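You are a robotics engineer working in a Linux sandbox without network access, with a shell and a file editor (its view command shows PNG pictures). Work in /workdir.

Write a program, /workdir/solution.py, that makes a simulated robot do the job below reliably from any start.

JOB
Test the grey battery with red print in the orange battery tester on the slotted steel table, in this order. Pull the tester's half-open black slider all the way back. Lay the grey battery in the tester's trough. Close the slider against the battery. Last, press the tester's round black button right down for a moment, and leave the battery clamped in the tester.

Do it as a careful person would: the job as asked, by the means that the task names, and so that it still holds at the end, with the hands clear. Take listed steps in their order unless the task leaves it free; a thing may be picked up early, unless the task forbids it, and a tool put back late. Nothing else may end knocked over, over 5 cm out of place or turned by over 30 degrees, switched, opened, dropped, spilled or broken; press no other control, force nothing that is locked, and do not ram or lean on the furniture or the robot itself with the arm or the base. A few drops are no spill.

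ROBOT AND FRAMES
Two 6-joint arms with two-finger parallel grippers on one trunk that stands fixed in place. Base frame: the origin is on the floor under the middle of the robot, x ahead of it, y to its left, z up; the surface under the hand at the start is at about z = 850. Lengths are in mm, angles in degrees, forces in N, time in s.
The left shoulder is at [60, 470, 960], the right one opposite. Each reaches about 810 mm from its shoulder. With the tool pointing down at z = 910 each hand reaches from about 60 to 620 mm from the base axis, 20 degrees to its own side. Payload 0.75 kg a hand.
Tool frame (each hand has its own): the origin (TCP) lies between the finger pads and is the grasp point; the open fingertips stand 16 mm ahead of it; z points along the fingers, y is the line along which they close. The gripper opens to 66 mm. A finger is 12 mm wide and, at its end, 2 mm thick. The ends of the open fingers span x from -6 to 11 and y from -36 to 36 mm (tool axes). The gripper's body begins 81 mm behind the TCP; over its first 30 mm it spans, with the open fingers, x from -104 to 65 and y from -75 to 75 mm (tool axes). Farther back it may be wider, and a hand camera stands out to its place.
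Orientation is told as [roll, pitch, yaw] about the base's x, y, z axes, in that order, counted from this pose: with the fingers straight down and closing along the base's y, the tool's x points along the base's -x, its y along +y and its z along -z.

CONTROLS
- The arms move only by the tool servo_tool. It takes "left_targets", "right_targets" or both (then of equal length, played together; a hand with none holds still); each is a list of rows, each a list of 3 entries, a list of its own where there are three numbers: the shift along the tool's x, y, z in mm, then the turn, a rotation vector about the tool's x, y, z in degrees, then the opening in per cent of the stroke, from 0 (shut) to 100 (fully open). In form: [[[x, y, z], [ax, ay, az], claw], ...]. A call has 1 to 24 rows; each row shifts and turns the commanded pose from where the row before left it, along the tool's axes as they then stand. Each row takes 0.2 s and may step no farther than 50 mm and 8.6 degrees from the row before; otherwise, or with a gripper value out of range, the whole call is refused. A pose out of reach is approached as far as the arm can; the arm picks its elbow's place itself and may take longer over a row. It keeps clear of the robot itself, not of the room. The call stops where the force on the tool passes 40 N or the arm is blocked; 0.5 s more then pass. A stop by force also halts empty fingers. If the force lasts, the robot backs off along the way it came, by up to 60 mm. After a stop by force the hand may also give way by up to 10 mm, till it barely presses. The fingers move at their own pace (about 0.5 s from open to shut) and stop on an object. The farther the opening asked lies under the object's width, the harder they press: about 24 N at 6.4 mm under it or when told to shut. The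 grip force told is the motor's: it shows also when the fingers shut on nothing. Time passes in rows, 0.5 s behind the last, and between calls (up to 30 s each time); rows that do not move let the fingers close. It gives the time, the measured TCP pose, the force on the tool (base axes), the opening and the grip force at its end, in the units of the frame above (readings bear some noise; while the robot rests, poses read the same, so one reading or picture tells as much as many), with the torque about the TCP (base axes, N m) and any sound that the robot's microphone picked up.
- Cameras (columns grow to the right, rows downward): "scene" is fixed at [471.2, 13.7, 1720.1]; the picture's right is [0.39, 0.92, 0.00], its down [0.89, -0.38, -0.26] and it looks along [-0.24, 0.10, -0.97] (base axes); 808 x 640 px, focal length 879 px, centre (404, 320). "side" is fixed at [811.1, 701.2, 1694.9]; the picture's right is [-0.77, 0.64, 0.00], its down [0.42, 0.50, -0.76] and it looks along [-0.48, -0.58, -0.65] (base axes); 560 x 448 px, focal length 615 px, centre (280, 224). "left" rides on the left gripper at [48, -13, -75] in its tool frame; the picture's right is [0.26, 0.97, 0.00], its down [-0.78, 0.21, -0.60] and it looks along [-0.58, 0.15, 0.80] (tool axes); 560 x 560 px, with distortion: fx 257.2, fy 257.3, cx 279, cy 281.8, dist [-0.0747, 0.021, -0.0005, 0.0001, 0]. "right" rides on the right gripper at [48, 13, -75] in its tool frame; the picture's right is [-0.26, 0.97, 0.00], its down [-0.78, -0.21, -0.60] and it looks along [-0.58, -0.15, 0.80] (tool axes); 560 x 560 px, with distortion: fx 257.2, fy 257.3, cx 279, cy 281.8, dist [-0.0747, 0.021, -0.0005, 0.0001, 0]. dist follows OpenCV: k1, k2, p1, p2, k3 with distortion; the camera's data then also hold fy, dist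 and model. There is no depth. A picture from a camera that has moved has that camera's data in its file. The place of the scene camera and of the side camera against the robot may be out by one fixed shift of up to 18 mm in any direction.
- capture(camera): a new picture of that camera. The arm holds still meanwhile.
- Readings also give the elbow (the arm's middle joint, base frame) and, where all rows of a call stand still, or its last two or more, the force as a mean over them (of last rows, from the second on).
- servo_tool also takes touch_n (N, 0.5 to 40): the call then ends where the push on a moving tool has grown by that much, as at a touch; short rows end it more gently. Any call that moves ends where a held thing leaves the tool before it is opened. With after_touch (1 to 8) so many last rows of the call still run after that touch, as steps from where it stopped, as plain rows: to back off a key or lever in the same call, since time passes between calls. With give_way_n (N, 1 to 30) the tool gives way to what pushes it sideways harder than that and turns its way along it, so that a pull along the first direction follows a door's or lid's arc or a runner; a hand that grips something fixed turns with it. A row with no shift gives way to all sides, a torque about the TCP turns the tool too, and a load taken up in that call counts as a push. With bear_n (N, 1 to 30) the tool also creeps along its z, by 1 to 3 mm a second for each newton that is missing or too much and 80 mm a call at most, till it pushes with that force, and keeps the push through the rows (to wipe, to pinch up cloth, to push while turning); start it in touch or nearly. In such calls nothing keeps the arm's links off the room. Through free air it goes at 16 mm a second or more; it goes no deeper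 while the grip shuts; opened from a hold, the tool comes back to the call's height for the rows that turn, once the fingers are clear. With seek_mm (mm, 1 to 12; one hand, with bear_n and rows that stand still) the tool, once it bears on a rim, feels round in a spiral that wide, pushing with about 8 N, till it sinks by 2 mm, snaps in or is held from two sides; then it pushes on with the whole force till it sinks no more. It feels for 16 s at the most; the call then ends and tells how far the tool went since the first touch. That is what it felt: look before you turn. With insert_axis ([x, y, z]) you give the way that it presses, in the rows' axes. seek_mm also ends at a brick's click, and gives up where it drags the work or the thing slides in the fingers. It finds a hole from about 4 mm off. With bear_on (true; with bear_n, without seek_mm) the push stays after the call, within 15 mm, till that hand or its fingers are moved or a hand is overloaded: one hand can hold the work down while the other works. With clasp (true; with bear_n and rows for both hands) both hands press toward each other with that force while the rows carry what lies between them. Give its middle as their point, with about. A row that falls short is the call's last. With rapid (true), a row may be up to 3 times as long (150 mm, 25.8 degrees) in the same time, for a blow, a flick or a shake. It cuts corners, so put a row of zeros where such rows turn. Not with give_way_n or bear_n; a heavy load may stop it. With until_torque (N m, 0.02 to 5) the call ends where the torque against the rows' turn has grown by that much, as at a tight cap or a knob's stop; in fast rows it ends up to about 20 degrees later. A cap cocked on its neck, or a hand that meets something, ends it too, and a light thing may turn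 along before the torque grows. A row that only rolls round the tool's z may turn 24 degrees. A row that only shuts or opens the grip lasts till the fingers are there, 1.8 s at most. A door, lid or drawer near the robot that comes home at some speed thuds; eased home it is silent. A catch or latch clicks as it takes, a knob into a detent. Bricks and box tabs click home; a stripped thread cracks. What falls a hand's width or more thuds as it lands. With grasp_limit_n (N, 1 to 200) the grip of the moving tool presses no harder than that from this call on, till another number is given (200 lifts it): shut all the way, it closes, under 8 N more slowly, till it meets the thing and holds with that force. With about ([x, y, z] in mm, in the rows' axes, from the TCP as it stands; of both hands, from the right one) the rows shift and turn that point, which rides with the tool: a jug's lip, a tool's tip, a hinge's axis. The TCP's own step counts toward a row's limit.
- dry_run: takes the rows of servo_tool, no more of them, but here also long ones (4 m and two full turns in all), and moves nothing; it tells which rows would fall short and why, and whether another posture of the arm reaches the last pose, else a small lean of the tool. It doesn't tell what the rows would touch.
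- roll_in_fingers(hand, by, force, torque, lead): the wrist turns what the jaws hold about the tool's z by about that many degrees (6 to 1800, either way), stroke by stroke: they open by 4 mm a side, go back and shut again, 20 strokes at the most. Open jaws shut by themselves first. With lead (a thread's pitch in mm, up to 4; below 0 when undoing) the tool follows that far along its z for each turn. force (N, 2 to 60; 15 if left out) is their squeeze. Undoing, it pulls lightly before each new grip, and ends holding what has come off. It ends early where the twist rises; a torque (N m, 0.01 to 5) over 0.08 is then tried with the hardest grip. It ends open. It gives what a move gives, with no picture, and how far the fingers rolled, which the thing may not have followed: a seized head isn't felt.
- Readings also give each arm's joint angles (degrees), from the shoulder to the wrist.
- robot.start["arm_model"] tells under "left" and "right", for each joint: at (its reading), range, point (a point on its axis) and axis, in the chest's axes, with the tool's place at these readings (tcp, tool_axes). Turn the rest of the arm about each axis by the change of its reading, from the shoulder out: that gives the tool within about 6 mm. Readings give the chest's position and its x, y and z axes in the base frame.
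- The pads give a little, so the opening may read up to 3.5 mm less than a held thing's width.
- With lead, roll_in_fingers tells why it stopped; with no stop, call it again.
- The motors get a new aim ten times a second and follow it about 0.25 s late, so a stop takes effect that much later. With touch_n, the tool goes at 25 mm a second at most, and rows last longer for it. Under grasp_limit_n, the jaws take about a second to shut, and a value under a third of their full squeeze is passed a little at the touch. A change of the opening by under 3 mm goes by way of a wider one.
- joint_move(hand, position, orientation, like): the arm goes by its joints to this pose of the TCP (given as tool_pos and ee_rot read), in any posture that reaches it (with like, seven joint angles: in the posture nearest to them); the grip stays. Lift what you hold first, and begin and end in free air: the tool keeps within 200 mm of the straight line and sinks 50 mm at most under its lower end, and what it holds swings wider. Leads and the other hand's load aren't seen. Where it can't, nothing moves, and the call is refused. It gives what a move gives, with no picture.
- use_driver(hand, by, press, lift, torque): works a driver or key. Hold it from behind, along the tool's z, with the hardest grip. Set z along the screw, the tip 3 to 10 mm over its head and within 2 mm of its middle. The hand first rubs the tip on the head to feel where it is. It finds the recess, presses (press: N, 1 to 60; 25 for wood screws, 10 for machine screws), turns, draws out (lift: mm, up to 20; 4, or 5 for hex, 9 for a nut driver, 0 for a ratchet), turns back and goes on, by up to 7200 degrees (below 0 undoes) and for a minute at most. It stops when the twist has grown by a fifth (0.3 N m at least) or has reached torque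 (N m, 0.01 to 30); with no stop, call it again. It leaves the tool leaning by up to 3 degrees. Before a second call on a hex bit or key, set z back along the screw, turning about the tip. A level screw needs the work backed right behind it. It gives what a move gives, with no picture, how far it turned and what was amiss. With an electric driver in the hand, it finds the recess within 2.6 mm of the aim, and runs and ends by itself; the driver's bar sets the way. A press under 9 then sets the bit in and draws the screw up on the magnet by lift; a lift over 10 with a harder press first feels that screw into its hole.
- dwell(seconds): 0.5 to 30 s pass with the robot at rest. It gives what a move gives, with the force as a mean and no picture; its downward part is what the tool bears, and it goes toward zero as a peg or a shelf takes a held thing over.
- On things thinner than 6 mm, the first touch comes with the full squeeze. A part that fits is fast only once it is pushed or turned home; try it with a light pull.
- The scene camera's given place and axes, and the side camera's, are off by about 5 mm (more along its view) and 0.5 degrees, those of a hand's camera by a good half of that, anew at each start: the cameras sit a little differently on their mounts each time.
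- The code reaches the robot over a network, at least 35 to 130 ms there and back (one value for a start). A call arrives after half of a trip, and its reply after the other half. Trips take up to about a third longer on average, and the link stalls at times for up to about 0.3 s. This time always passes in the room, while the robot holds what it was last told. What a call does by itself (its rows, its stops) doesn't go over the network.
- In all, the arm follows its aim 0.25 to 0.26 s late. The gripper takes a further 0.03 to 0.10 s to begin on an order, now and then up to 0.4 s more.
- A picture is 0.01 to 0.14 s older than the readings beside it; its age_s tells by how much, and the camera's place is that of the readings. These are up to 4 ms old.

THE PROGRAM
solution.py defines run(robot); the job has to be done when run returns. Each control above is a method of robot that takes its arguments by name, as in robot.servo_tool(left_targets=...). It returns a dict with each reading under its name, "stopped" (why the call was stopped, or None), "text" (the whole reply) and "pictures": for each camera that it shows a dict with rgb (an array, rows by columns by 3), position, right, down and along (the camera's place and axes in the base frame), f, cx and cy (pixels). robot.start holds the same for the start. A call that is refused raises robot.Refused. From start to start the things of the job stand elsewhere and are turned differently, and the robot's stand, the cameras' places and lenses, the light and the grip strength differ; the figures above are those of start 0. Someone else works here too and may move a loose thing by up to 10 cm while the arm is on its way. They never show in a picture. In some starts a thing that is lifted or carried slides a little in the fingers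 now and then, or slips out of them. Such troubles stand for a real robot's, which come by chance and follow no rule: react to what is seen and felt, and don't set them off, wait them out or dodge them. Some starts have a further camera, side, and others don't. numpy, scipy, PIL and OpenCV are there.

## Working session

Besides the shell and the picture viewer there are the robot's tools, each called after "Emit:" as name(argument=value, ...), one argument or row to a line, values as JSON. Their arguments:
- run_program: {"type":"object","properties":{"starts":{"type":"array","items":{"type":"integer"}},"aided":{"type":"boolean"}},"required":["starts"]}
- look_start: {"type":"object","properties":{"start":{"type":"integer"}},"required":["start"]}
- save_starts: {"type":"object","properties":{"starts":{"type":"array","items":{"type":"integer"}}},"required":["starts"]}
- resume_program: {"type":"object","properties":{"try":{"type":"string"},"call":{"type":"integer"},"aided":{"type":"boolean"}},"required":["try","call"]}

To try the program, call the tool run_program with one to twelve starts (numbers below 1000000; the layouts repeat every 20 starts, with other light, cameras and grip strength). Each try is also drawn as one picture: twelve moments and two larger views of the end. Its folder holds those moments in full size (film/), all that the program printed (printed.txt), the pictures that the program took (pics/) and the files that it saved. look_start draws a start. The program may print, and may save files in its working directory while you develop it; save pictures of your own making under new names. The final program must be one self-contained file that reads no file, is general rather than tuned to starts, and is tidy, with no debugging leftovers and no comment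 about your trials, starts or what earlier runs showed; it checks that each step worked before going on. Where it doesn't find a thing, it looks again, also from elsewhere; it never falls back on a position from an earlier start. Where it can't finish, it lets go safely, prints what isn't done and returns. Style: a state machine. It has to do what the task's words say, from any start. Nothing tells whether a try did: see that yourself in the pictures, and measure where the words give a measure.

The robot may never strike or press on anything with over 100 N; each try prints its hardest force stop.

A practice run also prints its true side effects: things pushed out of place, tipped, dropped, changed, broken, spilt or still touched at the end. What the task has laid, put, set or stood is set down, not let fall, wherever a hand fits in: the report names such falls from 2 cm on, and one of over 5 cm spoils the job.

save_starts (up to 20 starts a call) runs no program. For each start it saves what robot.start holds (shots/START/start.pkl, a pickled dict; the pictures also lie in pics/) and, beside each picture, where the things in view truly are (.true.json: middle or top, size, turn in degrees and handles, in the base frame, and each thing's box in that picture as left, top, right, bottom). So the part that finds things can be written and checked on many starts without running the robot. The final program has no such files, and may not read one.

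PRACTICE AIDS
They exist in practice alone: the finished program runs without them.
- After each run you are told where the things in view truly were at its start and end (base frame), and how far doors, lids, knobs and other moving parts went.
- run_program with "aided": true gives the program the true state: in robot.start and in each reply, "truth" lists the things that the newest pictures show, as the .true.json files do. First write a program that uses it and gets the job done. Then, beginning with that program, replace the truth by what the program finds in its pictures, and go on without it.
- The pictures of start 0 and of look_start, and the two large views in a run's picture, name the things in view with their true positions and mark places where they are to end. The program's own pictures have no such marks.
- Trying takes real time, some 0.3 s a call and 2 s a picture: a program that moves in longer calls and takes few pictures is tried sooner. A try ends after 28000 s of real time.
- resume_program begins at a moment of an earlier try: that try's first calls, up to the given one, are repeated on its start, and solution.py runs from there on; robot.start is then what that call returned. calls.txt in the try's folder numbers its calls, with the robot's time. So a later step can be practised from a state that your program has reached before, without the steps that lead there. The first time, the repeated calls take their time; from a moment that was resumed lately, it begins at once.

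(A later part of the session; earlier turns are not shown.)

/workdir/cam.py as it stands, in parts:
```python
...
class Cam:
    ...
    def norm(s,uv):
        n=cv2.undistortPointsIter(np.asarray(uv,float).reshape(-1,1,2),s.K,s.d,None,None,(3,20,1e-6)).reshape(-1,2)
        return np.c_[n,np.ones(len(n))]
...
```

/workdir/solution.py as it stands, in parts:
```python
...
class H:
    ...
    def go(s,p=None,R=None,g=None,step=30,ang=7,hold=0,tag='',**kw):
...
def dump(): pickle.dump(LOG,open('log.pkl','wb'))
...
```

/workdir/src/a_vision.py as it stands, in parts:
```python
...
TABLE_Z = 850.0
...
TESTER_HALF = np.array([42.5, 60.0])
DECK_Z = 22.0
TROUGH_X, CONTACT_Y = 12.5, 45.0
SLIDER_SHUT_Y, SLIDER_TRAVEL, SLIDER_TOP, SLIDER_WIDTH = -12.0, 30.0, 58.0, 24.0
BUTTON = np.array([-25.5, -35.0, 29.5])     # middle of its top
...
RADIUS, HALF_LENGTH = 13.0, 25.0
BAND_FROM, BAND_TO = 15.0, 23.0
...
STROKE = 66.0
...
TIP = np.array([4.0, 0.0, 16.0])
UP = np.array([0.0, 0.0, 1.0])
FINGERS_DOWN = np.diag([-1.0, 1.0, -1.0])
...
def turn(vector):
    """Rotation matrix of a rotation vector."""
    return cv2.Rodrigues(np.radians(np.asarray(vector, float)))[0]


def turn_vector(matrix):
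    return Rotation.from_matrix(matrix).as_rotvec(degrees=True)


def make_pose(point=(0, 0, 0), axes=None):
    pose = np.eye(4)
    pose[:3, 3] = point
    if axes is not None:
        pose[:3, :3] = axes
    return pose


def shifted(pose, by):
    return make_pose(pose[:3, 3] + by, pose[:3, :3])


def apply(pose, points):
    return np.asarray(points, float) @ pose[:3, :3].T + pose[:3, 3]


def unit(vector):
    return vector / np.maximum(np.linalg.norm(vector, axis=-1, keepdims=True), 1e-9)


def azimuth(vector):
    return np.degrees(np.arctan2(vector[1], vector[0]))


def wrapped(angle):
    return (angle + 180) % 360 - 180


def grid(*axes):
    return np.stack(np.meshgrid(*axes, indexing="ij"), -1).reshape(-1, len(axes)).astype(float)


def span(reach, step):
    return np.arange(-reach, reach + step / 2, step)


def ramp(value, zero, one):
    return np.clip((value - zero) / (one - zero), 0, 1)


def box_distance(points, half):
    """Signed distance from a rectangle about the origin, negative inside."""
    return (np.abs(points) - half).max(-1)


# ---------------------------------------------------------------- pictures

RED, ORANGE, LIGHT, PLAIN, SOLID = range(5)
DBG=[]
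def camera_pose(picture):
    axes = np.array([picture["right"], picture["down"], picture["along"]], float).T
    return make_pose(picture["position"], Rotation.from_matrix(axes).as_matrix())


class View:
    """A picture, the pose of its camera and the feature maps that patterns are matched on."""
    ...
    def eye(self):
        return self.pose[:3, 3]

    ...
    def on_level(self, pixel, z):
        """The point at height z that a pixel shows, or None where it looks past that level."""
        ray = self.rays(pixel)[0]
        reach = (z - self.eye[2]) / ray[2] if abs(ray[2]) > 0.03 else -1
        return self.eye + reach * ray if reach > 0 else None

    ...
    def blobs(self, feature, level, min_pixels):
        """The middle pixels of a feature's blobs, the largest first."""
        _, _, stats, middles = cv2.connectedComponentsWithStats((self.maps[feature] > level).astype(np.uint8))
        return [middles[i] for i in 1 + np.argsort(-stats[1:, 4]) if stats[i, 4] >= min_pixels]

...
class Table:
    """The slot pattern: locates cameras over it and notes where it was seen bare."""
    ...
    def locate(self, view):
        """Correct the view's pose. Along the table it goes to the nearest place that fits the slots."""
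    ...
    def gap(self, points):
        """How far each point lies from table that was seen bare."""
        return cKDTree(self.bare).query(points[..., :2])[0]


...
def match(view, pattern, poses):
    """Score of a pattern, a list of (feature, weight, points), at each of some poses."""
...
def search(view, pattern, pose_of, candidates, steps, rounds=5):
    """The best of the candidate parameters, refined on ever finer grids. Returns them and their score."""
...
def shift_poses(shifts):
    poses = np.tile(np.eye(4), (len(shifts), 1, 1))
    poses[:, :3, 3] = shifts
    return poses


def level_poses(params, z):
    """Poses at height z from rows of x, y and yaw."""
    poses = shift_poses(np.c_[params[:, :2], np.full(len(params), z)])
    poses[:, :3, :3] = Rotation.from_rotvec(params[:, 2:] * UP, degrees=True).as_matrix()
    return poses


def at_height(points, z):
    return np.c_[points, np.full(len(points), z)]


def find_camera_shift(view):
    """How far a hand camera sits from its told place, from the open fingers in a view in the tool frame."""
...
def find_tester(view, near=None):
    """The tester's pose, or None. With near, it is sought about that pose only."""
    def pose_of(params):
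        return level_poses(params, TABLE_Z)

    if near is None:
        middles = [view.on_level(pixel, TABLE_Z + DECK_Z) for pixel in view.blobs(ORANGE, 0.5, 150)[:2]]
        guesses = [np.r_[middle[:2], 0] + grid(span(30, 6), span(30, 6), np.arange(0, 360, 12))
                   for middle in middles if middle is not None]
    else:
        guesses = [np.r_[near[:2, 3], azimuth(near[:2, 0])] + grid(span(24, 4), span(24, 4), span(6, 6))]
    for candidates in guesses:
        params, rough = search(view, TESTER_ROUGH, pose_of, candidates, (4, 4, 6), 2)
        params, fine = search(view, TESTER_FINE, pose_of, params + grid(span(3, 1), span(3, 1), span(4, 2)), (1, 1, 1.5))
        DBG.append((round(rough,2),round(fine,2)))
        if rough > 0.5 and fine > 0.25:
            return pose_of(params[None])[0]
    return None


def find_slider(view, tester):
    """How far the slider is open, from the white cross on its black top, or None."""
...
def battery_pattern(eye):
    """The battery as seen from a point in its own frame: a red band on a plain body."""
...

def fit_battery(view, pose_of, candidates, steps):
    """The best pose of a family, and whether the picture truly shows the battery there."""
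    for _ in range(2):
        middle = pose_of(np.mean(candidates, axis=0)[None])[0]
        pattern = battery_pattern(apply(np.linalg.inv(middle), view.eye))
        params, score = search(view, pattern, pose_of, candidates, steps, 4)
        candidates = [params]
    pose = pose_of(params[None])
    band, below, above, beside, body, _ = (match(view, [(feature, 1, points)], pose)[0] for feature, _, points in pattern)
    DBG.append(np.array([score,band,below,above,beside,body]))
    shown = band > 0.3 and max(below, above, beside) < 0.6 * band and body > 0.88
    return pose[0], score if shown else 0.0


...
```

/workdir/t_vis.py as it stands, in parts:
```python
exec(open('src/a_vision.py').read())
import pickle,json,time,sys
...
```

```bash
cd /workdir; python3 - <<'E'
s=open('src/a_vision.py').read()
a=s.index('def fit_battery(')
s=s[:a]+'''def fit_battery(view, pose_of, candidate_sets, steps):
    """The best pose of a family and its score, which is 0 unless the picture shows the battery there."""
    def pattern_at(params):
        return battery_pattern(apply(np.linalg.inv(pose_of(params[None])[0]), view.eye))

    params, _ = max((search(view, pattern_at(candidates.mean(0)), pose_of, candidates, steps, 0)
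                     for candidates in candidate_sets), key=lambda found: found[1])
    for scale in (1.0, 0.4):
        pattern = pattern_at(params)
        params, score = search(view, pattern, pose_of, [params], scale * np.array(steps), 3)
    pose = pose_of(params[None])
    band, below, above, beside, body, _ = (match(view, [(feature, 1, points)], pose)[0] for feature, _, points in pattern)
    DBG.append(np.array([score,band,below,above,beside,body]))
    shown = band > 0.25 and max(below, above, beside) < 0.75 * band and body > 0.85
    return pose[0], score if shown else 0.0


LYING = make_pose(axes=turn([0, 90, 0]))    # the battery's z along x, its x down


def find_battery(view, tester, near, reach):
    """The battery's pose and score near a point: standing, or lying on the table or the tester. Or (None, 0)."""
    band_middle = (BAND_FROM + BAND_TO) / 2

    def standing(params):
        return shift_poses(at_height(params, TABLE_Z + HALF_LENGTH))

    def lying(z):
        return lambda params: level_poses(params, z) @ LYING @ make_pose(-UP * band_middle)

    def band_at(pixel, pixels, height):
        point = view.on_level(pixel, TABLE_Z + height)
        if point is None or np.linalg.norm(point[:2] - near[:2]) > reach:
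            return None
        area = pixels * (np.linalg.norm(point - view.eye) / view.lens[0, 0]) ** 2
        return point if 20 < area < 900 else None

    found = [(None, 0.0)]
    for pixel, pixels in view.blobs(RED, 0.3, 6):
        band = band_at(pixel, pixels, HALF_LENGTH + band_middle)
        if band is not None:
            middle = band[:2] + 0.8 * RADIUS * unit(band[:2] - view.eye[:2])
            found.append(fit_battery(view, standing, [middle + grid(span(12, 2), span(12, 2))], (2, 2)))
        for floor in (0.0, DECK_Z):
            band = band_at(pixel, pixels, floor + RADIUS)
            if band is None:
                continue
            from_tester = box_distance(apply(np.linalg.inv(tester), band)[:2], TESTER_HALF)
            if (from_tester < 15) if floor else (from_tester > -15):
                band -= 0.8 * RADIUS * unit(band - view.eye) * [-1, -1, 0]
                around = grid(span(8, 4), span(8, 4), span(15, 15))
                found.append(fit_battery(view, lying(band[2]), [np.r_[band[:2], yaw] + around for yaw in range(0, 360, 45)], (4, 4, 10)))
        if len(found) > 12:
            break
    return max(found, key=lambda pair: pair[1])


def find_held_battery(view, tool, grip):
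    """The battery's pose in the tool frame, about the grip that is expected, or None."""
    def pose_of(params):
        slid = shift_poses(params[:, [0, 0, 1]] * [1, 0, 1])
        slid[:, :3, :3] = Rotation.from_rotvec(params[:, 2:] * [0, 1, 0], degrees=True).as_matrix()
        return tool @ grip @ slid

    around = grid(span(6, 3), span(16, 2), span(8, 8))
    pose, score = fit_battery(view, pose_of, [around + [0, 0, swing] for swing in (0, -24, 24)], (2, 1.5, 6))
    return np.linalg.inv(tool) @ pose if score else None
'''
s=s.replace('''        """The middle pixels of a feature's blobs, the largest first."""''','''        """The middle pixel and the size of each blob of a feature, the largest first."""''')
s=s.replace("return [middles[i] for i in 1 +","return [(middles[i], stats[i, 4]) for i in 1 +").replace("for pixel in view.blobs(ORANGE","for pixel, _ in view.blobs(ORANGE")
open('src/a_vision.py','w').write(s)
E
cat > src/b_arm.py <<'E'


# ---------------------------------------------------------------- arms

class Trouble(Exception):
    """A step did not work out."""


class Kinematics:
    """One arm's six joints, from the robot's own model of them."""

    JOINTS = [0, 1, 3, 4, 5, 6]

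    def __init__(self, start, hand):
        model = start["arm_model"][hand]
        chest = make_pose(start["chest position"], np.array(start["chest axes"]).T)
        self.home, self.limits = (np.array(model[key])[self.JOINTS] for key in ("at", "range"))
        self.points = apply(chest, model["point"])[self.JOINTS]
        self.axes = unit(np.array(model["axis"])[self.JOINTS] @ chest[:3, :3].T)
        self.tool = chest @ make_pose(model["tcp"], Rotation.from_matrix(np.array(model["tool_axes"]).T).as_matrix())
        self.shoulder = self.points[1]
        self.upper_arm, self.forearm, self.hand = np.linalg.norm(
            np.diff([*self.points[[1, 2, 4]], self.tool[:3, 3]], axis=0), axis=1)

    def forward(self, joints):
        """The tool's pose, and its change per radian of each joint."""
        link, axes, points = np.eye(4), [], []
        for axis, point, angle in zip(self.axes, self.points, joints - self.home):
            axes.append(link[:3, :3] @ axis)
            points.append(apply(link, point))
            rotation = turn(axis * angle)
            link = link @ make_pose(point - rotation @ point, rotation)
        pose = link @ self.tool
        return pose, np.vstack([np.cross(axes, pose[:3, 3] - points).T, self.hand * np.transpose(axes)])

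    def inverse(self, goal, joints):
        """The joints for a pose, starting from these ones, or None."""
        for _ in range(30):
            pose, jacobian = self.forward(joints)
            error = np.r_[goal[:3, 3] - pose[:3, 3], self.hand * np.radians(turn_vector(goal[:3, :3] @ pose[:3, :3].T))]
            if np.linalg.norm(error) < 0.03:
                return joints
            step = np.degrees(np.linalg.solve(jacobian.T @ jacobian + 4 * np.eye(6), jacobian.T @ error))
            joints = joints + step * min(1, 15 / np.abs(step).max())
        return None

    def lean_and_twist(self, pose):
        """The fingers' lean from straight down, as a rotation vector, and the hand's yaw under it."""
        fingers = pose[:3, 2]
        lean = unit(np.cross(-UP, fingers)) * np.degrees(np.arccos(np.clip(-fingers[2], -1, 1)))
        outward = azimuth(pose[:3, 3] - self.shoulder)
        return lean, outward + wrapped(azimuth(-turn(-lean) @ pose[:3, 0]) - outward)

    def strain(self, pose):
        """0 for an easy pose, 1 and more for one that is nearly stretched, singular or at a joint's end."""
        reach = pose[:3, 3] - self.hand * pose[:3, 2] - self.shoulder
        length = np.linalg.norm(reach)
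        if not 150 < length < self.upper_arm + self.forearm:
            return np.inf
        along = reach / length
        above = unit(UP - along * along[2])
        cosine = (length ** 2 + self.forearm ** 2 - self.upper_arm ** 2) / (2 * length * self.forearm)
        forearm = cosine * along - np.sqrt(1 - cosine ** 2) * above
        bend = np.degrees(np.arccos(np.clip(forearm @ pose[:3, 2], -1, 1)))
        upward = unit(UP - forearm * forearm[2]) @ pose[:3, 2]
        twist = abs(self.lean_and_twist(pose)[1] - azimuth(pose[:3, 3] - self.shoulder))
        stretch = length / (self.upper_arm + self.forearm)
        return max(0, (stretch - 0.85) / 0.115, (42 - bend) / 20, (bend - 95) / 15, upward / 0.2, (twist - 145) / 20)

    def path(self, start, goal, step):
        """Poses along a straight line, slowing down at its end, with the wrist turning the way it can."""
        (lean0, twist0), (lean1, twist1) = self.lean_and_twist(start), self.lean_and_twist(goal)
        shift = goal[:3, 3] - start[:3, 3]
        angle = np.linalg.norm(lean1 - lean0) + abs(twist1 - twist0)
        count = int(max(np.linalg.norm(shift) / step, angle / 6)) + 1
        shares = np.r_[np.arange(1, count), count - 0.45, count - 0.15, count] / count
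        return [make_pose(start[:3, 3] + share * shift, turn(lean0 + share * (lean1 - lean0))
                          @ turn(UP * (twist0 + share * (twist1 - twist0))) @ FINGERS_DOWN) for share in shares]


class Arm:
    """An arm with its hand camera. Its poses are true ones: the readings, corrected by the last look."""

    STICKING = np.array([0.2, 0.9, 0.45, 0.2, 0.3, 0.25])   # first guess of how far each joint trails its command
    LEAST_STEP = np.array([0.04, 0.05, 0.07, 0.2, 0.12, 0.3])

    def __init__(self, robot, hand, table):
        self.robot, self.hand, self.table = robot, hand, table
        self.kinematics = Kinematics(robot.start, hand)
        self._read(robot.start)
        self.command = self.joints
        self.trail = {1: self.STICKING.copy(), -1: -self.STICKING}
        self.opening = STROKE
        self.shift, self.rotation = np.zeros(3), np.eye(3)
        self.mount = np.linalg.inv(self.reading) @ camera_pose(robot.start["pictures"][hand])
        self.calibrated = False

    def _read(self, reply):
        axes = Rotation.from_euler("xyz", reply[f"{self.hand}_ee_rot"], degrees=True).as_matrix() @ FINGERS_DOWN
        self.reading = make_pose(reply[f"{self.hand}_tool_pos"], axes)
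        self.width = reply[f"{self.hand}_gripper_width"]
        self.force = np.array(reply[f"{self.hand}_force"])
        rounded = np.array(reply[f"{self.hand}_joint angles"])[Kinematics.JOINTS]
        exact = self.kinematics.inverse(self.reading, rounded)
        self.joints = rounded if exact is None else exact

    @property
    def pose(self):
        return make_pose(self.reading[:3, 3] + self.shift, self.rotation @ self.reading[:3, :3])

    def look(self, picture=None):
        """Take a picture and learn from it where the hand truly is."""
        picture = picture or self.robot.capture(camera=self.hand)["pictures"][self.hand]
        view = View(picture, self.pose @ self.mount)
        if not self.calibrated and self.width > STROKE - 1.5:
            view.pose = self.mount
            shift = find_camera_shift(view)
            if shift is not None:
                self.mount, self.calibrated = shifted(self.mount, shift), True
            view.pose = self.pose @ self.mount
        if self.table.locate(view).located:
            pose = view.pose @ np.linalg.inv(self.mount)
            self.shift, self.rotation = pose[:3, 3] - self.reading[:3, 3], pose[:3, :3] @ self.reading[:3, :3].T
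        return view

    def _commands(self, goal, step):
        """Joint commands that lead to a pose, each ahead of its joint by as much as that trails."""
        goal = make_pose(goal[:3, 3] - self.shift, self.rotation.T @ goal[:3, :3])
        route = [self.joints]
        for pose in self.kinematics.path(self.reading, goal, step):
            joints = self.kinematics.inverse(pose, route[-1])
            if joints is None or (joints < self.kinematics.limits[:, 0]).any() or (joints > self.kinematics.limits[:, 1]).any():
                raise Trouble(f"the {self.hand} hand cannot reach {np.round(goal[:3, 3])}")
            route.append(joints)
        commands, ahead, ways = [self.command], self.command - self.joints, np.zeros(6)
        for before, joints in zip(route, route[1:]):
            turning = np.abs(route[-1] - before) + np.abs(joints - before) > self.LEAST_STEP
            ways = np.where(turning, np.sign(joints - before), ways)
            wanted = np.select([ways > 0, ways < 0], [self.trail[1], self.trail[-1]], ahead)
            if np.abs(wanted - ahead).max() > 0.3:
                commands.append(before + wanted)
            ahead = wanted
            commands.append(joints + ahead)
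        return commands, ways

    def _send(self, commands, **options):
        poses = [self.kinematics.forward(joints)[0] for joints in commands]
        rows = []
        for before, after in zip(poses, poses[1:]):
            change = np.linalg.inv(before) @ after
            shift, rotation = change[:3, 3], turn_vector(change[:3, :3])
            parts = int(max(np.linalg.norm(shift) / 48, np.linalg.norm(rotation) / 8.4)) + 1
            rows += [[(turn(-rotation * part / parts) @ shift / parts).tolist(), (rotation / parts).tolist(),
                      100 * self.opening / STROKE] for part in range(parts)]
        for first in range(0, len(rows), 24):
            reply = self.robot.servo_tool(**{f"{self.hand}_targets": rows[first:first + 24]}, **options)
            self._read(reply)
            if reply["stopped"]:
                self.command = self.joints
                raise Trouble(f"the {self.hand} hand was stopped: {reply['stopped']}")
        self.command = commands[-1]

    def move(self, goal, step=25.0, touching=False):
        """Go straight to a pose. A move through free air also teaches how far the joints trail."""
        before = self.joints
        commands, ways = self._commands(goal, step)
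        self._send(commands)
        if not touching:
            share = np.where(np.abs(self.joints - before) < 3, 1.0, 0.4)
            for way, trail in self.trail.items():
                trail += (ways == way) * share * (self.command - self.joints - trail)

    def error(self, goal):
        """How far the fingertips are from where a pose has them, and by what angle the hand is off."""
        return apply(goal, TIP) - apply(self.pose, TIP), np.linalg.norm(turn_vector(goal[:3, :3] @ self.pose[:3, :3].T))

    def settle(self, goal, within=1.3, step=12.0):
        """Go to a pose and correct by eye until the hand is there. Returns the last view."""
        for attempt in range(7):
            self.move(goal, step)
            view = self.look()
            off, angle = self.error(goal)
            slack = 1 + 0.25 * attempt
            if view.located and np.linalg.norm(off) < within * slack and angle < 1.5 * within * slack:
                return view
        raise Trouble(f"the {self.hand} hand does not settle at {np.round(goal[:3, 3])}")

    def grip(self, opening, force=200):
        self.opening = opening
        self._send([self.command] * 3, grasp_limit_n=force)
E
cat > src/c_job.py <<'E'


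# ---------------------------------------------------------------- planning the grasp

GRIP_POINT = np.array([4.0, 0.0, 10.0])
LAY_LEANS = (35, 25, 15)        # of the hand towards the plus end, as it lays the battery
TRAVEL_Z = TABLE_Z + 115
HAND_POINTS = np.vstack([
    grid((-5, 10), (-36, -18, 18, 36), (15,)), grid((-12, 14), (-48, -24, 24, 48), (-15,)),
    grid((-22, 33), (-62, -31, 0, 31, 62), (-45,)), grid((62,), (-28, 0, 28), (-66, -85)),
    grid((-25, 25), span(80, 40), (-82,)), grid((-108,), (-25, 0, 25), (-96, -125))])


def grip_pose(lean):
    """The battery in the tool frame. Lean 0 holds it crosswise, 90 holds it from its plus end."""
    return make_pose(GRIP_POINT, turn([0, -90 - lean, 0]))


def hand_on(battery, lean):
    return battery @ np.linalg.inv(grip_pose(lean))


def is_standing(battery):
    return battery[2, 2] > 0.7


def trough_pose(tester):
    """The battery in the trough, plus end to the slider and a little short of the fixed contact."""
    return tester @ make_pose([TROUGH_X, CONTACT_Y - HALF_LENGTH - 9, DECK_Z + RADIUS], turn(UP * -90)) @ LYING


def hand_over_tester(tester, point, lean, tool_point=GRIP_POINT):
    """The hand with its fingers closing across the trough and one of its points at a point of the tester."""
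    axes = hand_on(trough_pose(tester), lean)[:3, :3]
    return make_pose(apply(tester, point) - axes @ tool_point, axes)


def tester_height(points):
    """A bound on the tester's height at points of its frame, 0 beside it."""
    height = np.where(box_distance(points[:, :2], TESTER_HALF) < 4, DECK_Z + 4, 0.0)
    height[box_distance(points[:, :2] - [TROUGH_X, CONTACT_Y + 5], [16, 5]) < 4] = DECK_Z + 30
    height[box_distance(points[:, :2] - [TROUGH_X, SLIDER_SHUT_Y - SLIDER_TRAVEL], [12, 6]) < 4] = SLIDER_TOP + 4
    return height


@dataclass
class Grasp:
    arm: Arm
    lean: float
    roll: float                 # about the battery's own axis
    cost: float
    spot: np.ndarray = None     # where the battery is to be set down, unless it goes into the trough

    def hand_pose(self, battery):
        return hand_on(battery @ make_pose(axes=turn(UP * self.roll)), self.lean)


class Planner:
    """Chooses how to take the battery so that it can be laid with its plus end to the slider."""

    def __init__(self, table, tester, worker, arms):
        self.table, self.tester, self.worker, self.arms = table, tester, worker, arms

    def cost(self, arm, pose, battery):
        """Strain on the arm, and the hand's low parts over the tester or over table not seen bare."""
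        strain = max(arm.kinematics.strain(pose), arm.kinematics.strain(standoff(pose)))
        if strain > 1:
            return np.inf
        points = apply(pose, HAND_POINTS)
        low = points[points[:, 2] < TABLE_Z + 68]
        local = apply(np.linalg.inv(self.tester), low)
        height = tester_height(local)
        if (local[:, 2] < height + 1).any():
            return np.inf
        unknown = (height == 0) & (np.linalg.norm(low[:, :2] - battery[:2, 3], axis=1) > 25)
        return strain + 0.5 * ramp(self.table.gap(low[unknown]), 12, 24).sum()

    def grasps(self, arm, battery, leans):
        found = []
        for lean in leans:
            if is_standing(battery):
                outward = azimuth(battery[:3, 3] - arm.kinematics.shoulder) - azimuth(battery[:3, 0])
                ways = [(lean, outward + aside, abs(aside) / 200) for aside in span(90 if lean > 50 else 60, 10)]
            else:
                ways = [(lean, 0, 0.0)] if lean <= 90 else [(lean, 180, 0.0)]
            for lean, roll, extra in ways:
                grasp = Grasp(arm, lean, roll, extra)
                grasp.cost += self.cost(arm, grasp.hand_pose(battery), battery)
                if grasp.cost < np.inf:
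                    found.append(grasp)
        return sorted(found, key=lambda grasp: grasp.cost)

    def direct(self, battery):
        """The best grasp with which the working hand can go straight to the trough, or None."""
        for lean in LAY_LEANS[:1] if is_standing(battery) else LAY_LEANS:
            if self.worker.kinematics.strain(hand_on(trough_pose(self.tester), lean)) < 1:
                for grasp in self.grasps(self.worker, battery, [lean]):
                    return grasp
        return None

    def spots(self, battery):
        """Bare places near the tester that have a direct grasp, with their cost, the best first."""
        points = apply(self.tester, at_height(grid(span(100, 25), span(200, 25)), 0))
        around = grid(span(40, 20), span(40, 20))
        found = []
        for point in points[self.table.gap(points[:, None, :2] + around).max(1) < 14]:
            if is_standing(battery):
                spot = make_pose(point + UP * HALF_LENGTH)
            else:
                spot = make_pose(point + UP * RADIUS, trough_pose(self.tester)[:3, :3])
            grasp = self.direct(spot)
            if grasp:
                found.append((grasp.cost + np.linalg.norm(point[:2] - battery[:2, 3]) / 200, spot))
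        return sorted(found, key=lambda pair: pair[0])

    def by_way_of_spot(self, battery):
        """The best grasp with which either hand can bring the battery to such a place, or None."""
        leans = (90, 75, 60) if is_standing(battery) else (0, 20, -20, 35, -35, 180, 160, 200, 145, 215)
        grasps = [grasp for arm in self.arms for grasp in self.grasps(arm, battery, leans)[:12]]
        found = []
        for (cost, spot), grasp in itertools.product(self.spots(battery)[:12], grasps):
            if is_standing(battery):
                shoulder = grasp.arm.kinematics.shoulder
                swing = azimuth(spot[:3, 3] - shoulder) - azimuth(battery[:3, 3] - shoulder)
                spot = make_pose(spot[:3, 3], turn(UP * swing) @ battery[:3, :3])
            cost += grasp.cost + self.cost(grasp.arm, grasp.hand_pose(spot), spot)
            if cost < np.inf:
                found.append(Grasp(grasp.arm, grasp.lean, grasp.roll, cost, spot))
        return min(found, key=lambda grasp: grasp.cost, default=None)

    def plan(self, battery):
        direct = self.direct(battery)
        if direct and direct.cost < 1.3:
            return direct
        indirect = self.by_way_of_spot(battery)
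        return indirect if indirect and not (direct and direct.cost < indirect.cost + 0.5) else direct


def standoff(pose):
    """Above and behind a grasp, from where the hand camera sees the battery well."""
    return shifted(pose, UP * 65 + 25 * unit((pose[:3, 0] - pose[:3, 2]) * [1, 1, 0]))


# ---------------------------------------------------------------- the job

class State(enum.Enum):
    SURVEY = "find the tester"
    OPEN_SLIDER = "pull the slider back"
    FIND_BATTERY = "find the battery"
    PICK = "pick up the battery"
    HAND_OVER = "set the battery down for the other hand"
    LAY = "lay the battery in the trough"
    CLOSE_SLIDER = "close the slider"
    PRESS = "press the button"
    CHECK = "check that the battery is clamped"
    DONE = "done"


class Job:
    def __init__(self, robot):
        self.robot = robot
        picture = robot.start["pictures"]["scene"]
        self.scene = View(picture, camera_pose(picture))
        self.table = Table(self.scene)
        self.table.locate(self.scene)
        self.arms = [Arm(robot, hand, self.table) for hand in ("left", "right")]
        self.worker = self.tester = self.battery = self.grasp = None
        self.sightings = []

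    def rise(self, arm, z=TRAVEL_Z):
        if arm.pose[2, 3] < z - 15:
            arm.move(shifted(arm.pose, UP * (z - arm.pose[2, 3])), 15)

    def travel(self, arm, goal):
        for other in self.arms:
            if other is not arm:
                self.park(other)
        self.rise(arm)
        arm.move(shifted(goal, UP * max(0, TRAVEL_Z - goal[2, 3])), 35)

    def park(self, arm):
        shoulder = arm.kinematics.shoulder
        inward = -np.sign(shoulder[1]) * 20
        axes = turn(UP * inward)
        home = make_pose(np.r_[shoulder[:2], TABLE_Z + 200] + axes @ [270, 0, 0], axes @ FINGERS_DOWN)
        if np.linalg.norm(arm.pose[:3, 3] - home[:3, 3]) > 40:
            self.rise(arm)
            arm.move(home, 40)

    def view_tester(self):
        """Look at the whole tester from above its slider end and take its pose anew."""
        arm = self.worker
        pose = hand_over_tester(self.tester, [5, -55, 112], 20)
        self.travel(arm, pose)
        view = arm.look()
        tester = find_tester(view, self.tester)
        if tester is None or not view.located:
            raise Trouble("the tester is not in view")
        self.tester = tester
        return view

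    def survey(self):
        self.sightings = [arm.look(self.robot.start["pictures"][arm.hand]) for arm in self.arms]
        self.tester = find_tester(self.scene)
        if self.tester is None:
            raise Trouble("no tester")
        laying = hand_on(trough_pose(self.tester), LAY_LEANS[0])
        self.worker = min(self.arms, key=lambda arm: arm.kinematics.strain(laying))
        return State.OPEN_SLIDER

    def slide(self, start, end):
        """Pinch the slider by its sides, draw it along the trough and let go."""
        arm = self.worker

        def on_slider(travel, height=0):
            return hand_over_tester(self.tester, [TROUGH_X, SLIDER_SHUT_Y - travel, SLIDER_TOP - 9 + height], 20)

        arm.grip(SLIDER_WIDTH + 24)
        arm.settle(on_slider(start, 25), 3)
        arm.settle(on_slider(start), 1.6)
        arm.grip(0, 14)
        arm.move(on_slider(end), 3, touching=True)
        arm.look()
        arm.grip(SLIDER_WIDTH + 20)
        self.rise(arm)

    def open_slider(self):
        travel = find_slider(self.view_tester(), self.tester)
        print("slider", travel)
        if travel > SLIDER_TRAVEL - 1.2:
            return State.FIND_BATTERY
        self.slide(travel, SLIDER_TRAVEL + 5)
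        return State.OPEN_SLIDER

    def find_battery(self):
        if self.battery is None:
            pose, score = max((find_battery(view, self.tester, self.tester[:3, 3], 400) for view in self.sightings), key=lambda pair: pair[1])
            if not score:
                raise Trouble("no battery")
            self.battery = pose
        self.grasp = Planner(self.table, self.tester, self.worker, self.arms).plan(self.battery)
        print("battery", self.battery[:3, 3], self.grasp.arm.hand, self.grasp.lean, self.grasp.roll, self.grasp.cost, self.grasp.spot is not None and self.grasp.spot[:3, 3])
        return State.PICK

    def pick(self):
        grasp, arm = self.grasp, self.grasp.arm
        arm.grip(STROKE)
        self.travel(arm, standoff(grasp.hand_pose(self.battery)))
        view = arm.look()
        for stage in range(3):
            pose, score = find_battery(view, self.tester, self.battery[:3, 3], 120)
            print("seen", score, None if pose is None else pose[:3, 3] - self.battery[:3, 3], DBG[-3:])
            if not score:
                raise Trouble("battery lost")
            if stage < 2:
                self.battery = make_pose(pose[:3, 3], self.battery[:3, :3])
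                goal = grasp.hand_pose(self.battery)
                view = arm.settle(standoff(goal), 6) if stage == 0 else arm.settle(goal)
        arm.grip(0)
        arm.look()
        arm.move(shifted(arm.pose, UP * 25), 8)
        print("held", arm.width, self.held(arm))
        return State.LAY if grasp.spot is None else State.HAND_OVER

    def held(self, arm, view=None):
        view = view or arm.look()
        grip = grip_pose(self.grasp.lean)
        pose = find_held_battery(view, arm.pose, grip)
        if pose is not None:
            d = np.linalg.inv(grip) @ pose
            return np.round(d[:3, 3], 1), np.round(turn_vector(d[:3, :3]), 1), DBG[-1]
        return None, DBG[-1]

    def hand_over(self):
        grasp, arm = self.grasp, self.grasp.arm
        goal = grasp.hand_pose(grasp.spot)
        self.travel(arm, goal)
        print("held", arm.width, self.held(arm))
        print("held", arm.width, self.held(arm, arm.settle(shifted(goal, UP * 12), 3)))
        arm.move(shifted(goal, UP * -3), 3, touching=True)
        print("held", arm.width, self.held(arm), arm.error(goal))
        arm.grip(STROKE)
        self.rise(arm)
        self.battery = grasp.spot
        return State.FIND_BATTERY

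    def lay(self):
        grasp, arm = self.grasp, self.grasp.arm
        print("held", arm.width, self.held(arm, self.view_tester()))
        goal = hand_on(trough_pose(self.tester), grasp.lean)
        arm.move(shifted(goal, UP * 55), 20)
        print("held", arm.width, self.held(arm))
        print("held", arm.width, self.held(arm, arm.settle(shifted(goal, UP * 12))))
        arm.move(shifted(goal, UP * -3), 3, touching=True)
        print("held", arm.width, self.held(arm), arm.error(goal))
        arm.grip(2 * RADIUS + 14)
        self.rise(arm)
        return State.CLOSE_SLIDER

    def close_slider(self):
        view = self.view_tester()
        travel = find_slider(view, self.tester)
        pose, score = find_battery(view, self.tester, self.tester[:3, 3], 80)
        print("slider", travel, score, score and (np.linalg.inv(self.tester) @ pose)[:3, 2:].T)
        if travel < 2:
            return State.PRESS
        self.slide(travel, -5)
        return State.CLOSE_SLIDER

    def press(self):
        arm = self.worker

        def on_button(height):
            return hand_over_tester(self.tester, BUTTON + UP * height, 15, TIP)

        arm.grip(0)
        arm.settle(on_button(35), 3)
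        arm.settle(on_button(5))
        for depth in (0, -3, -6, -9, -12):
            arm.move(on_button(depth), 3, touching=True)
            arm.look()
            print("press", depth, arm.error(on_button(0)), arm.force, arm.command - arm.joints)
        self.rise(arm)
        arm.grip(STROKE)
        return State.CHECK

    def check(self):
        view = self.view_tester()
        print("slider", find_slider(view, self.tester))
        return State.DONE

    def run(self):
        state = State.SURVEY
        for _ in range(16):
            if state is State.DONE:
                break
            print("==", state.name)
            state = getattr(self, state.name.lower())()


def run(robot):
    Job(robot).run()
E
cat > src/z_dev.py <<'E'


# ---- development wrapper
import pickle, traceback, time
np.set_printoptions(suppress=True, linewidth=200, precision=2)
_LOG = []
_look, _move, _grip, _run = Arm.look, Arm.move, Arm.grip, run
_STATE = ['']
def _dlook(self, picture=None):
    reply = None
    if picture is None:
        reply = self.robot.capture(camera=self.hand); picture = reply["pictures"][self.hand]
    old = self.pose; t = time.process_time()
    view = _look(self, picture)
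    _LOG.append(dict(hand=self.hand, pic=picture, pose=view.pose, located=view.located, tool=self.pose, prior=old @ self.mount, width=self.width, mount=self.mount,
                     truth=(reply or {}).get('truth'), by=[f.name for f in traceback.extract_stack()[-5:-1]], tester=getattr(_JOB[0], 'tester', None) if _JOB else None))
    print(f"   look#{len(_LOG)-1} {self.hand} ok={view.located} jump {self.pose[:3,3]-old[:3,3]} {np.linalg.norm(turn_vector(self.pose[:3,:3]@old[:3,:3].T)):.1f} shift {self.shift} cpu {time.process_time()-t:.2f}")
    return view
def _dmove(self, goal, *a, **k):
    d = goal[:3, 3] - self.pose[:3, 3]
    _move(self, goal, *a, **k); off, ang = self.error(goal)
    print(f"   move {self.hand} to {np.round(goal[:3,3])} by {np.round(d,1)} off {np.round(off,1)} {ang:.1f} F {self.force} w {self.width} q {np.round(self.joints)} lag {self.command-self.joints}")
def _dgrip(self, *a, **k):
    _grip(self, *a, **k); print(f"   grip {self.hand} {a} -> {self.width} F {self.force}")
Arm.look, Arm.move, Arm.grip = _dlook, _dmove, _dgrip
_JOB = []
_init = Job.__init__
def _dinit(self, robot): _JOB.append(self); _init(self, robot)
Job.__init__ = _dinit
def run(robot):
    try: _run(robot)
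    except Exception: traceback.print_exc(); print(traceback.format_exc())
    pickle.dump(_LOG, open('log.pkl', 'wb'))
    print('\n' * 3000)
E
cat > mk.sh <<'E'
cat src/a_vision.py src/b_arm.py src/c_job.py > core.py
if [ "$1" = final ]; then cp core.py solution.py; else cat core.py src/z_dev.py $2 > solution.py; fi
python3 -m py_compile solution.py
E
sh mk.sh; cat > t_plan.py <<'E'
from core import *
import pickle,json,time,sys
np.set_printoptions(suppress=True,linewidth=200,precision=1)
class R: pass
for i in range(20):
    r=R();r.start=pickle.load(open(f'shots/{i}/start.pkl','rb'));t0=time.time();j=Job(r);j.survey();t1=time.time();th={}
    for c in r.start['pictures']:
        for t in json.load(open(f'shots/{i}/pics/000_{c}.true.json'))['things']: th[t['name']]=t
    B=make_pose(th['zinc carbon battery']['centre']);f=[find_battery(v,j.tester,j.tester[:3,3],400) for v in j.sightings];t2=time.time()
    g=Planner(j.table,j.tester,j.worker,j.arms).plan(B);k=j.worker.kinematics
    print(i,np.array([t1-t0,t2-t1,time.time()-t2]),[(np.round(p[:3,3]-B[:3,3]).tolist(),round(float(s),2)) for p,s in f if s],B[:2,3],g.arm.hand,g.lean,round(g.roll),round(g.cost,2),g.spot is not None and g.spot[:2,3],
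     np.array([k.strain(hand_on(trough_pose(j.tester),35)),k.strain(hand_over_tester(j.tester,[5,-55,112],20)),k.strain(hand_over_tester(j.tester,[12,-10,75],20)),k.strain(hand_over_tester(j.tester,BUTTON+UP*35,15))]))
E
python3 t_plan.py
```

```text
0 [1.5 1.1 1.1] [([-4.0, 8.0, 0.0], 0.91)] [454. 218.] left 90 -43 1.14 [376.7 129.5] [0. 0. 0. 0.]
1 [1.  1.2 1.4] [([3.0, 10.0, 0.0], 0.79)] [476. 173.] left 75 -26 1.09 [369.3  71. ] [0.  0.  0.1 0. ]
2 [0.8 1.3 1. ] [([6.0, -7.0, 0.0], 0.82)] [415. 194.] left 90 -38 0.85 [362.3  89.5] [0. 0. 0. 0.]
3 [0.8 0.6 0. ] [] [322. 129.] right 35 116 1.07 False [0.  0.1 0.4 0. ]
4 [0.8 0.8 0. ] [([-0.0, -9.0, 0.0], 0.99)] [438.  19.] right 35 12 0.2 False [0 0 0 0]
5 [0.8 0.9 1. ] [([-1.0, -6.0, 0.0], 0.88)] [457. 246.] left 75 -29 1.27 [430.   90.9] [0.  0.1 0.4 0. ]
6 [1.7 0.6 0. ] [([-5.0, 4.0, 0.0], 0.77), ([-6.0, -17.0, 0.0], 0.86)] [356.  54.] right 35 101 0.2 False [0 0 0 0]
7 [0.6 1.1 0. ] [([-7.0, -8.0, 0.0], 0.83)] [346.  98.] right 35 23 0.49 False [0. 0. 0. 0.]
8 [0.9 1.1 0. ] [([-10.0, -6.0, 0.0], 0.82)] [350.  88.] right 35 103 0.2 False [0 0 0 0]
9 [1.3 0.8 0. ] [([3.0, 8.0, 0.0], 0.88)] [403. 131.] right 35 90 0.7 False [0.  0.  0.1 0. ]
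10 [0.9 0.9 0. ] [] [309. 198.] right 35 90 0.97 False [0 0 0 0]
11 [1.1 1.2 0. ] [([9.0, 2.0, 0.0], 0.87)] [483. 108.] right 35 34 0.78 False [0 0 0 0]
12 [0.9 1.1 0. ] [([3.0, 2.0, 0.0], 0.85), ([3.0, 2.0, 0.0], 1.06)] [343. 105.] right 35 104 0.33 False [0. 0. 0. 0.]
13 [0.6 1.3 0. ] [] [322. 121.] right 35 106 0.41 False [0 0 0 0]
14 [0.8 1.1 1.3] [([1.0, -6.0, 0.0], 0.81)] [482. 224.] left 75 -30 1.14 [366.9  76.3] [0.  0.  0.1 0. ]
15 [0.9 1.2 1.3] [([-9.0, -1.0, 0.0], 0.83)] [400. 203.] left 90 -38 0.85 [356.6  81.2] [0 0 0 0]
16 [0.6 0.8 0. ] [([-10.0, -3.0, 0.0], 0.96), ([-0.0, -14.0, 0.0], 0.97)] [429.  52.] right 35 15 0.3 False [0 0 0 0]
17 [1.  1.5 0. ] [([-6.0, -1.0, 0.0], 1.0)] [432. 137.] right 35 38 0.81 False [0 0 0 0]
18 [0.7 0.9 0. ] [] [298. 121.] right 35 128 1.16 False [0. 0. 0. 0.]
19 [0.8 1.1 0. ] [([-7.0, 3.0, 0.0], 0.85)] [357. 105.] right 35 103 0.42 False [0 0 0 0]
```

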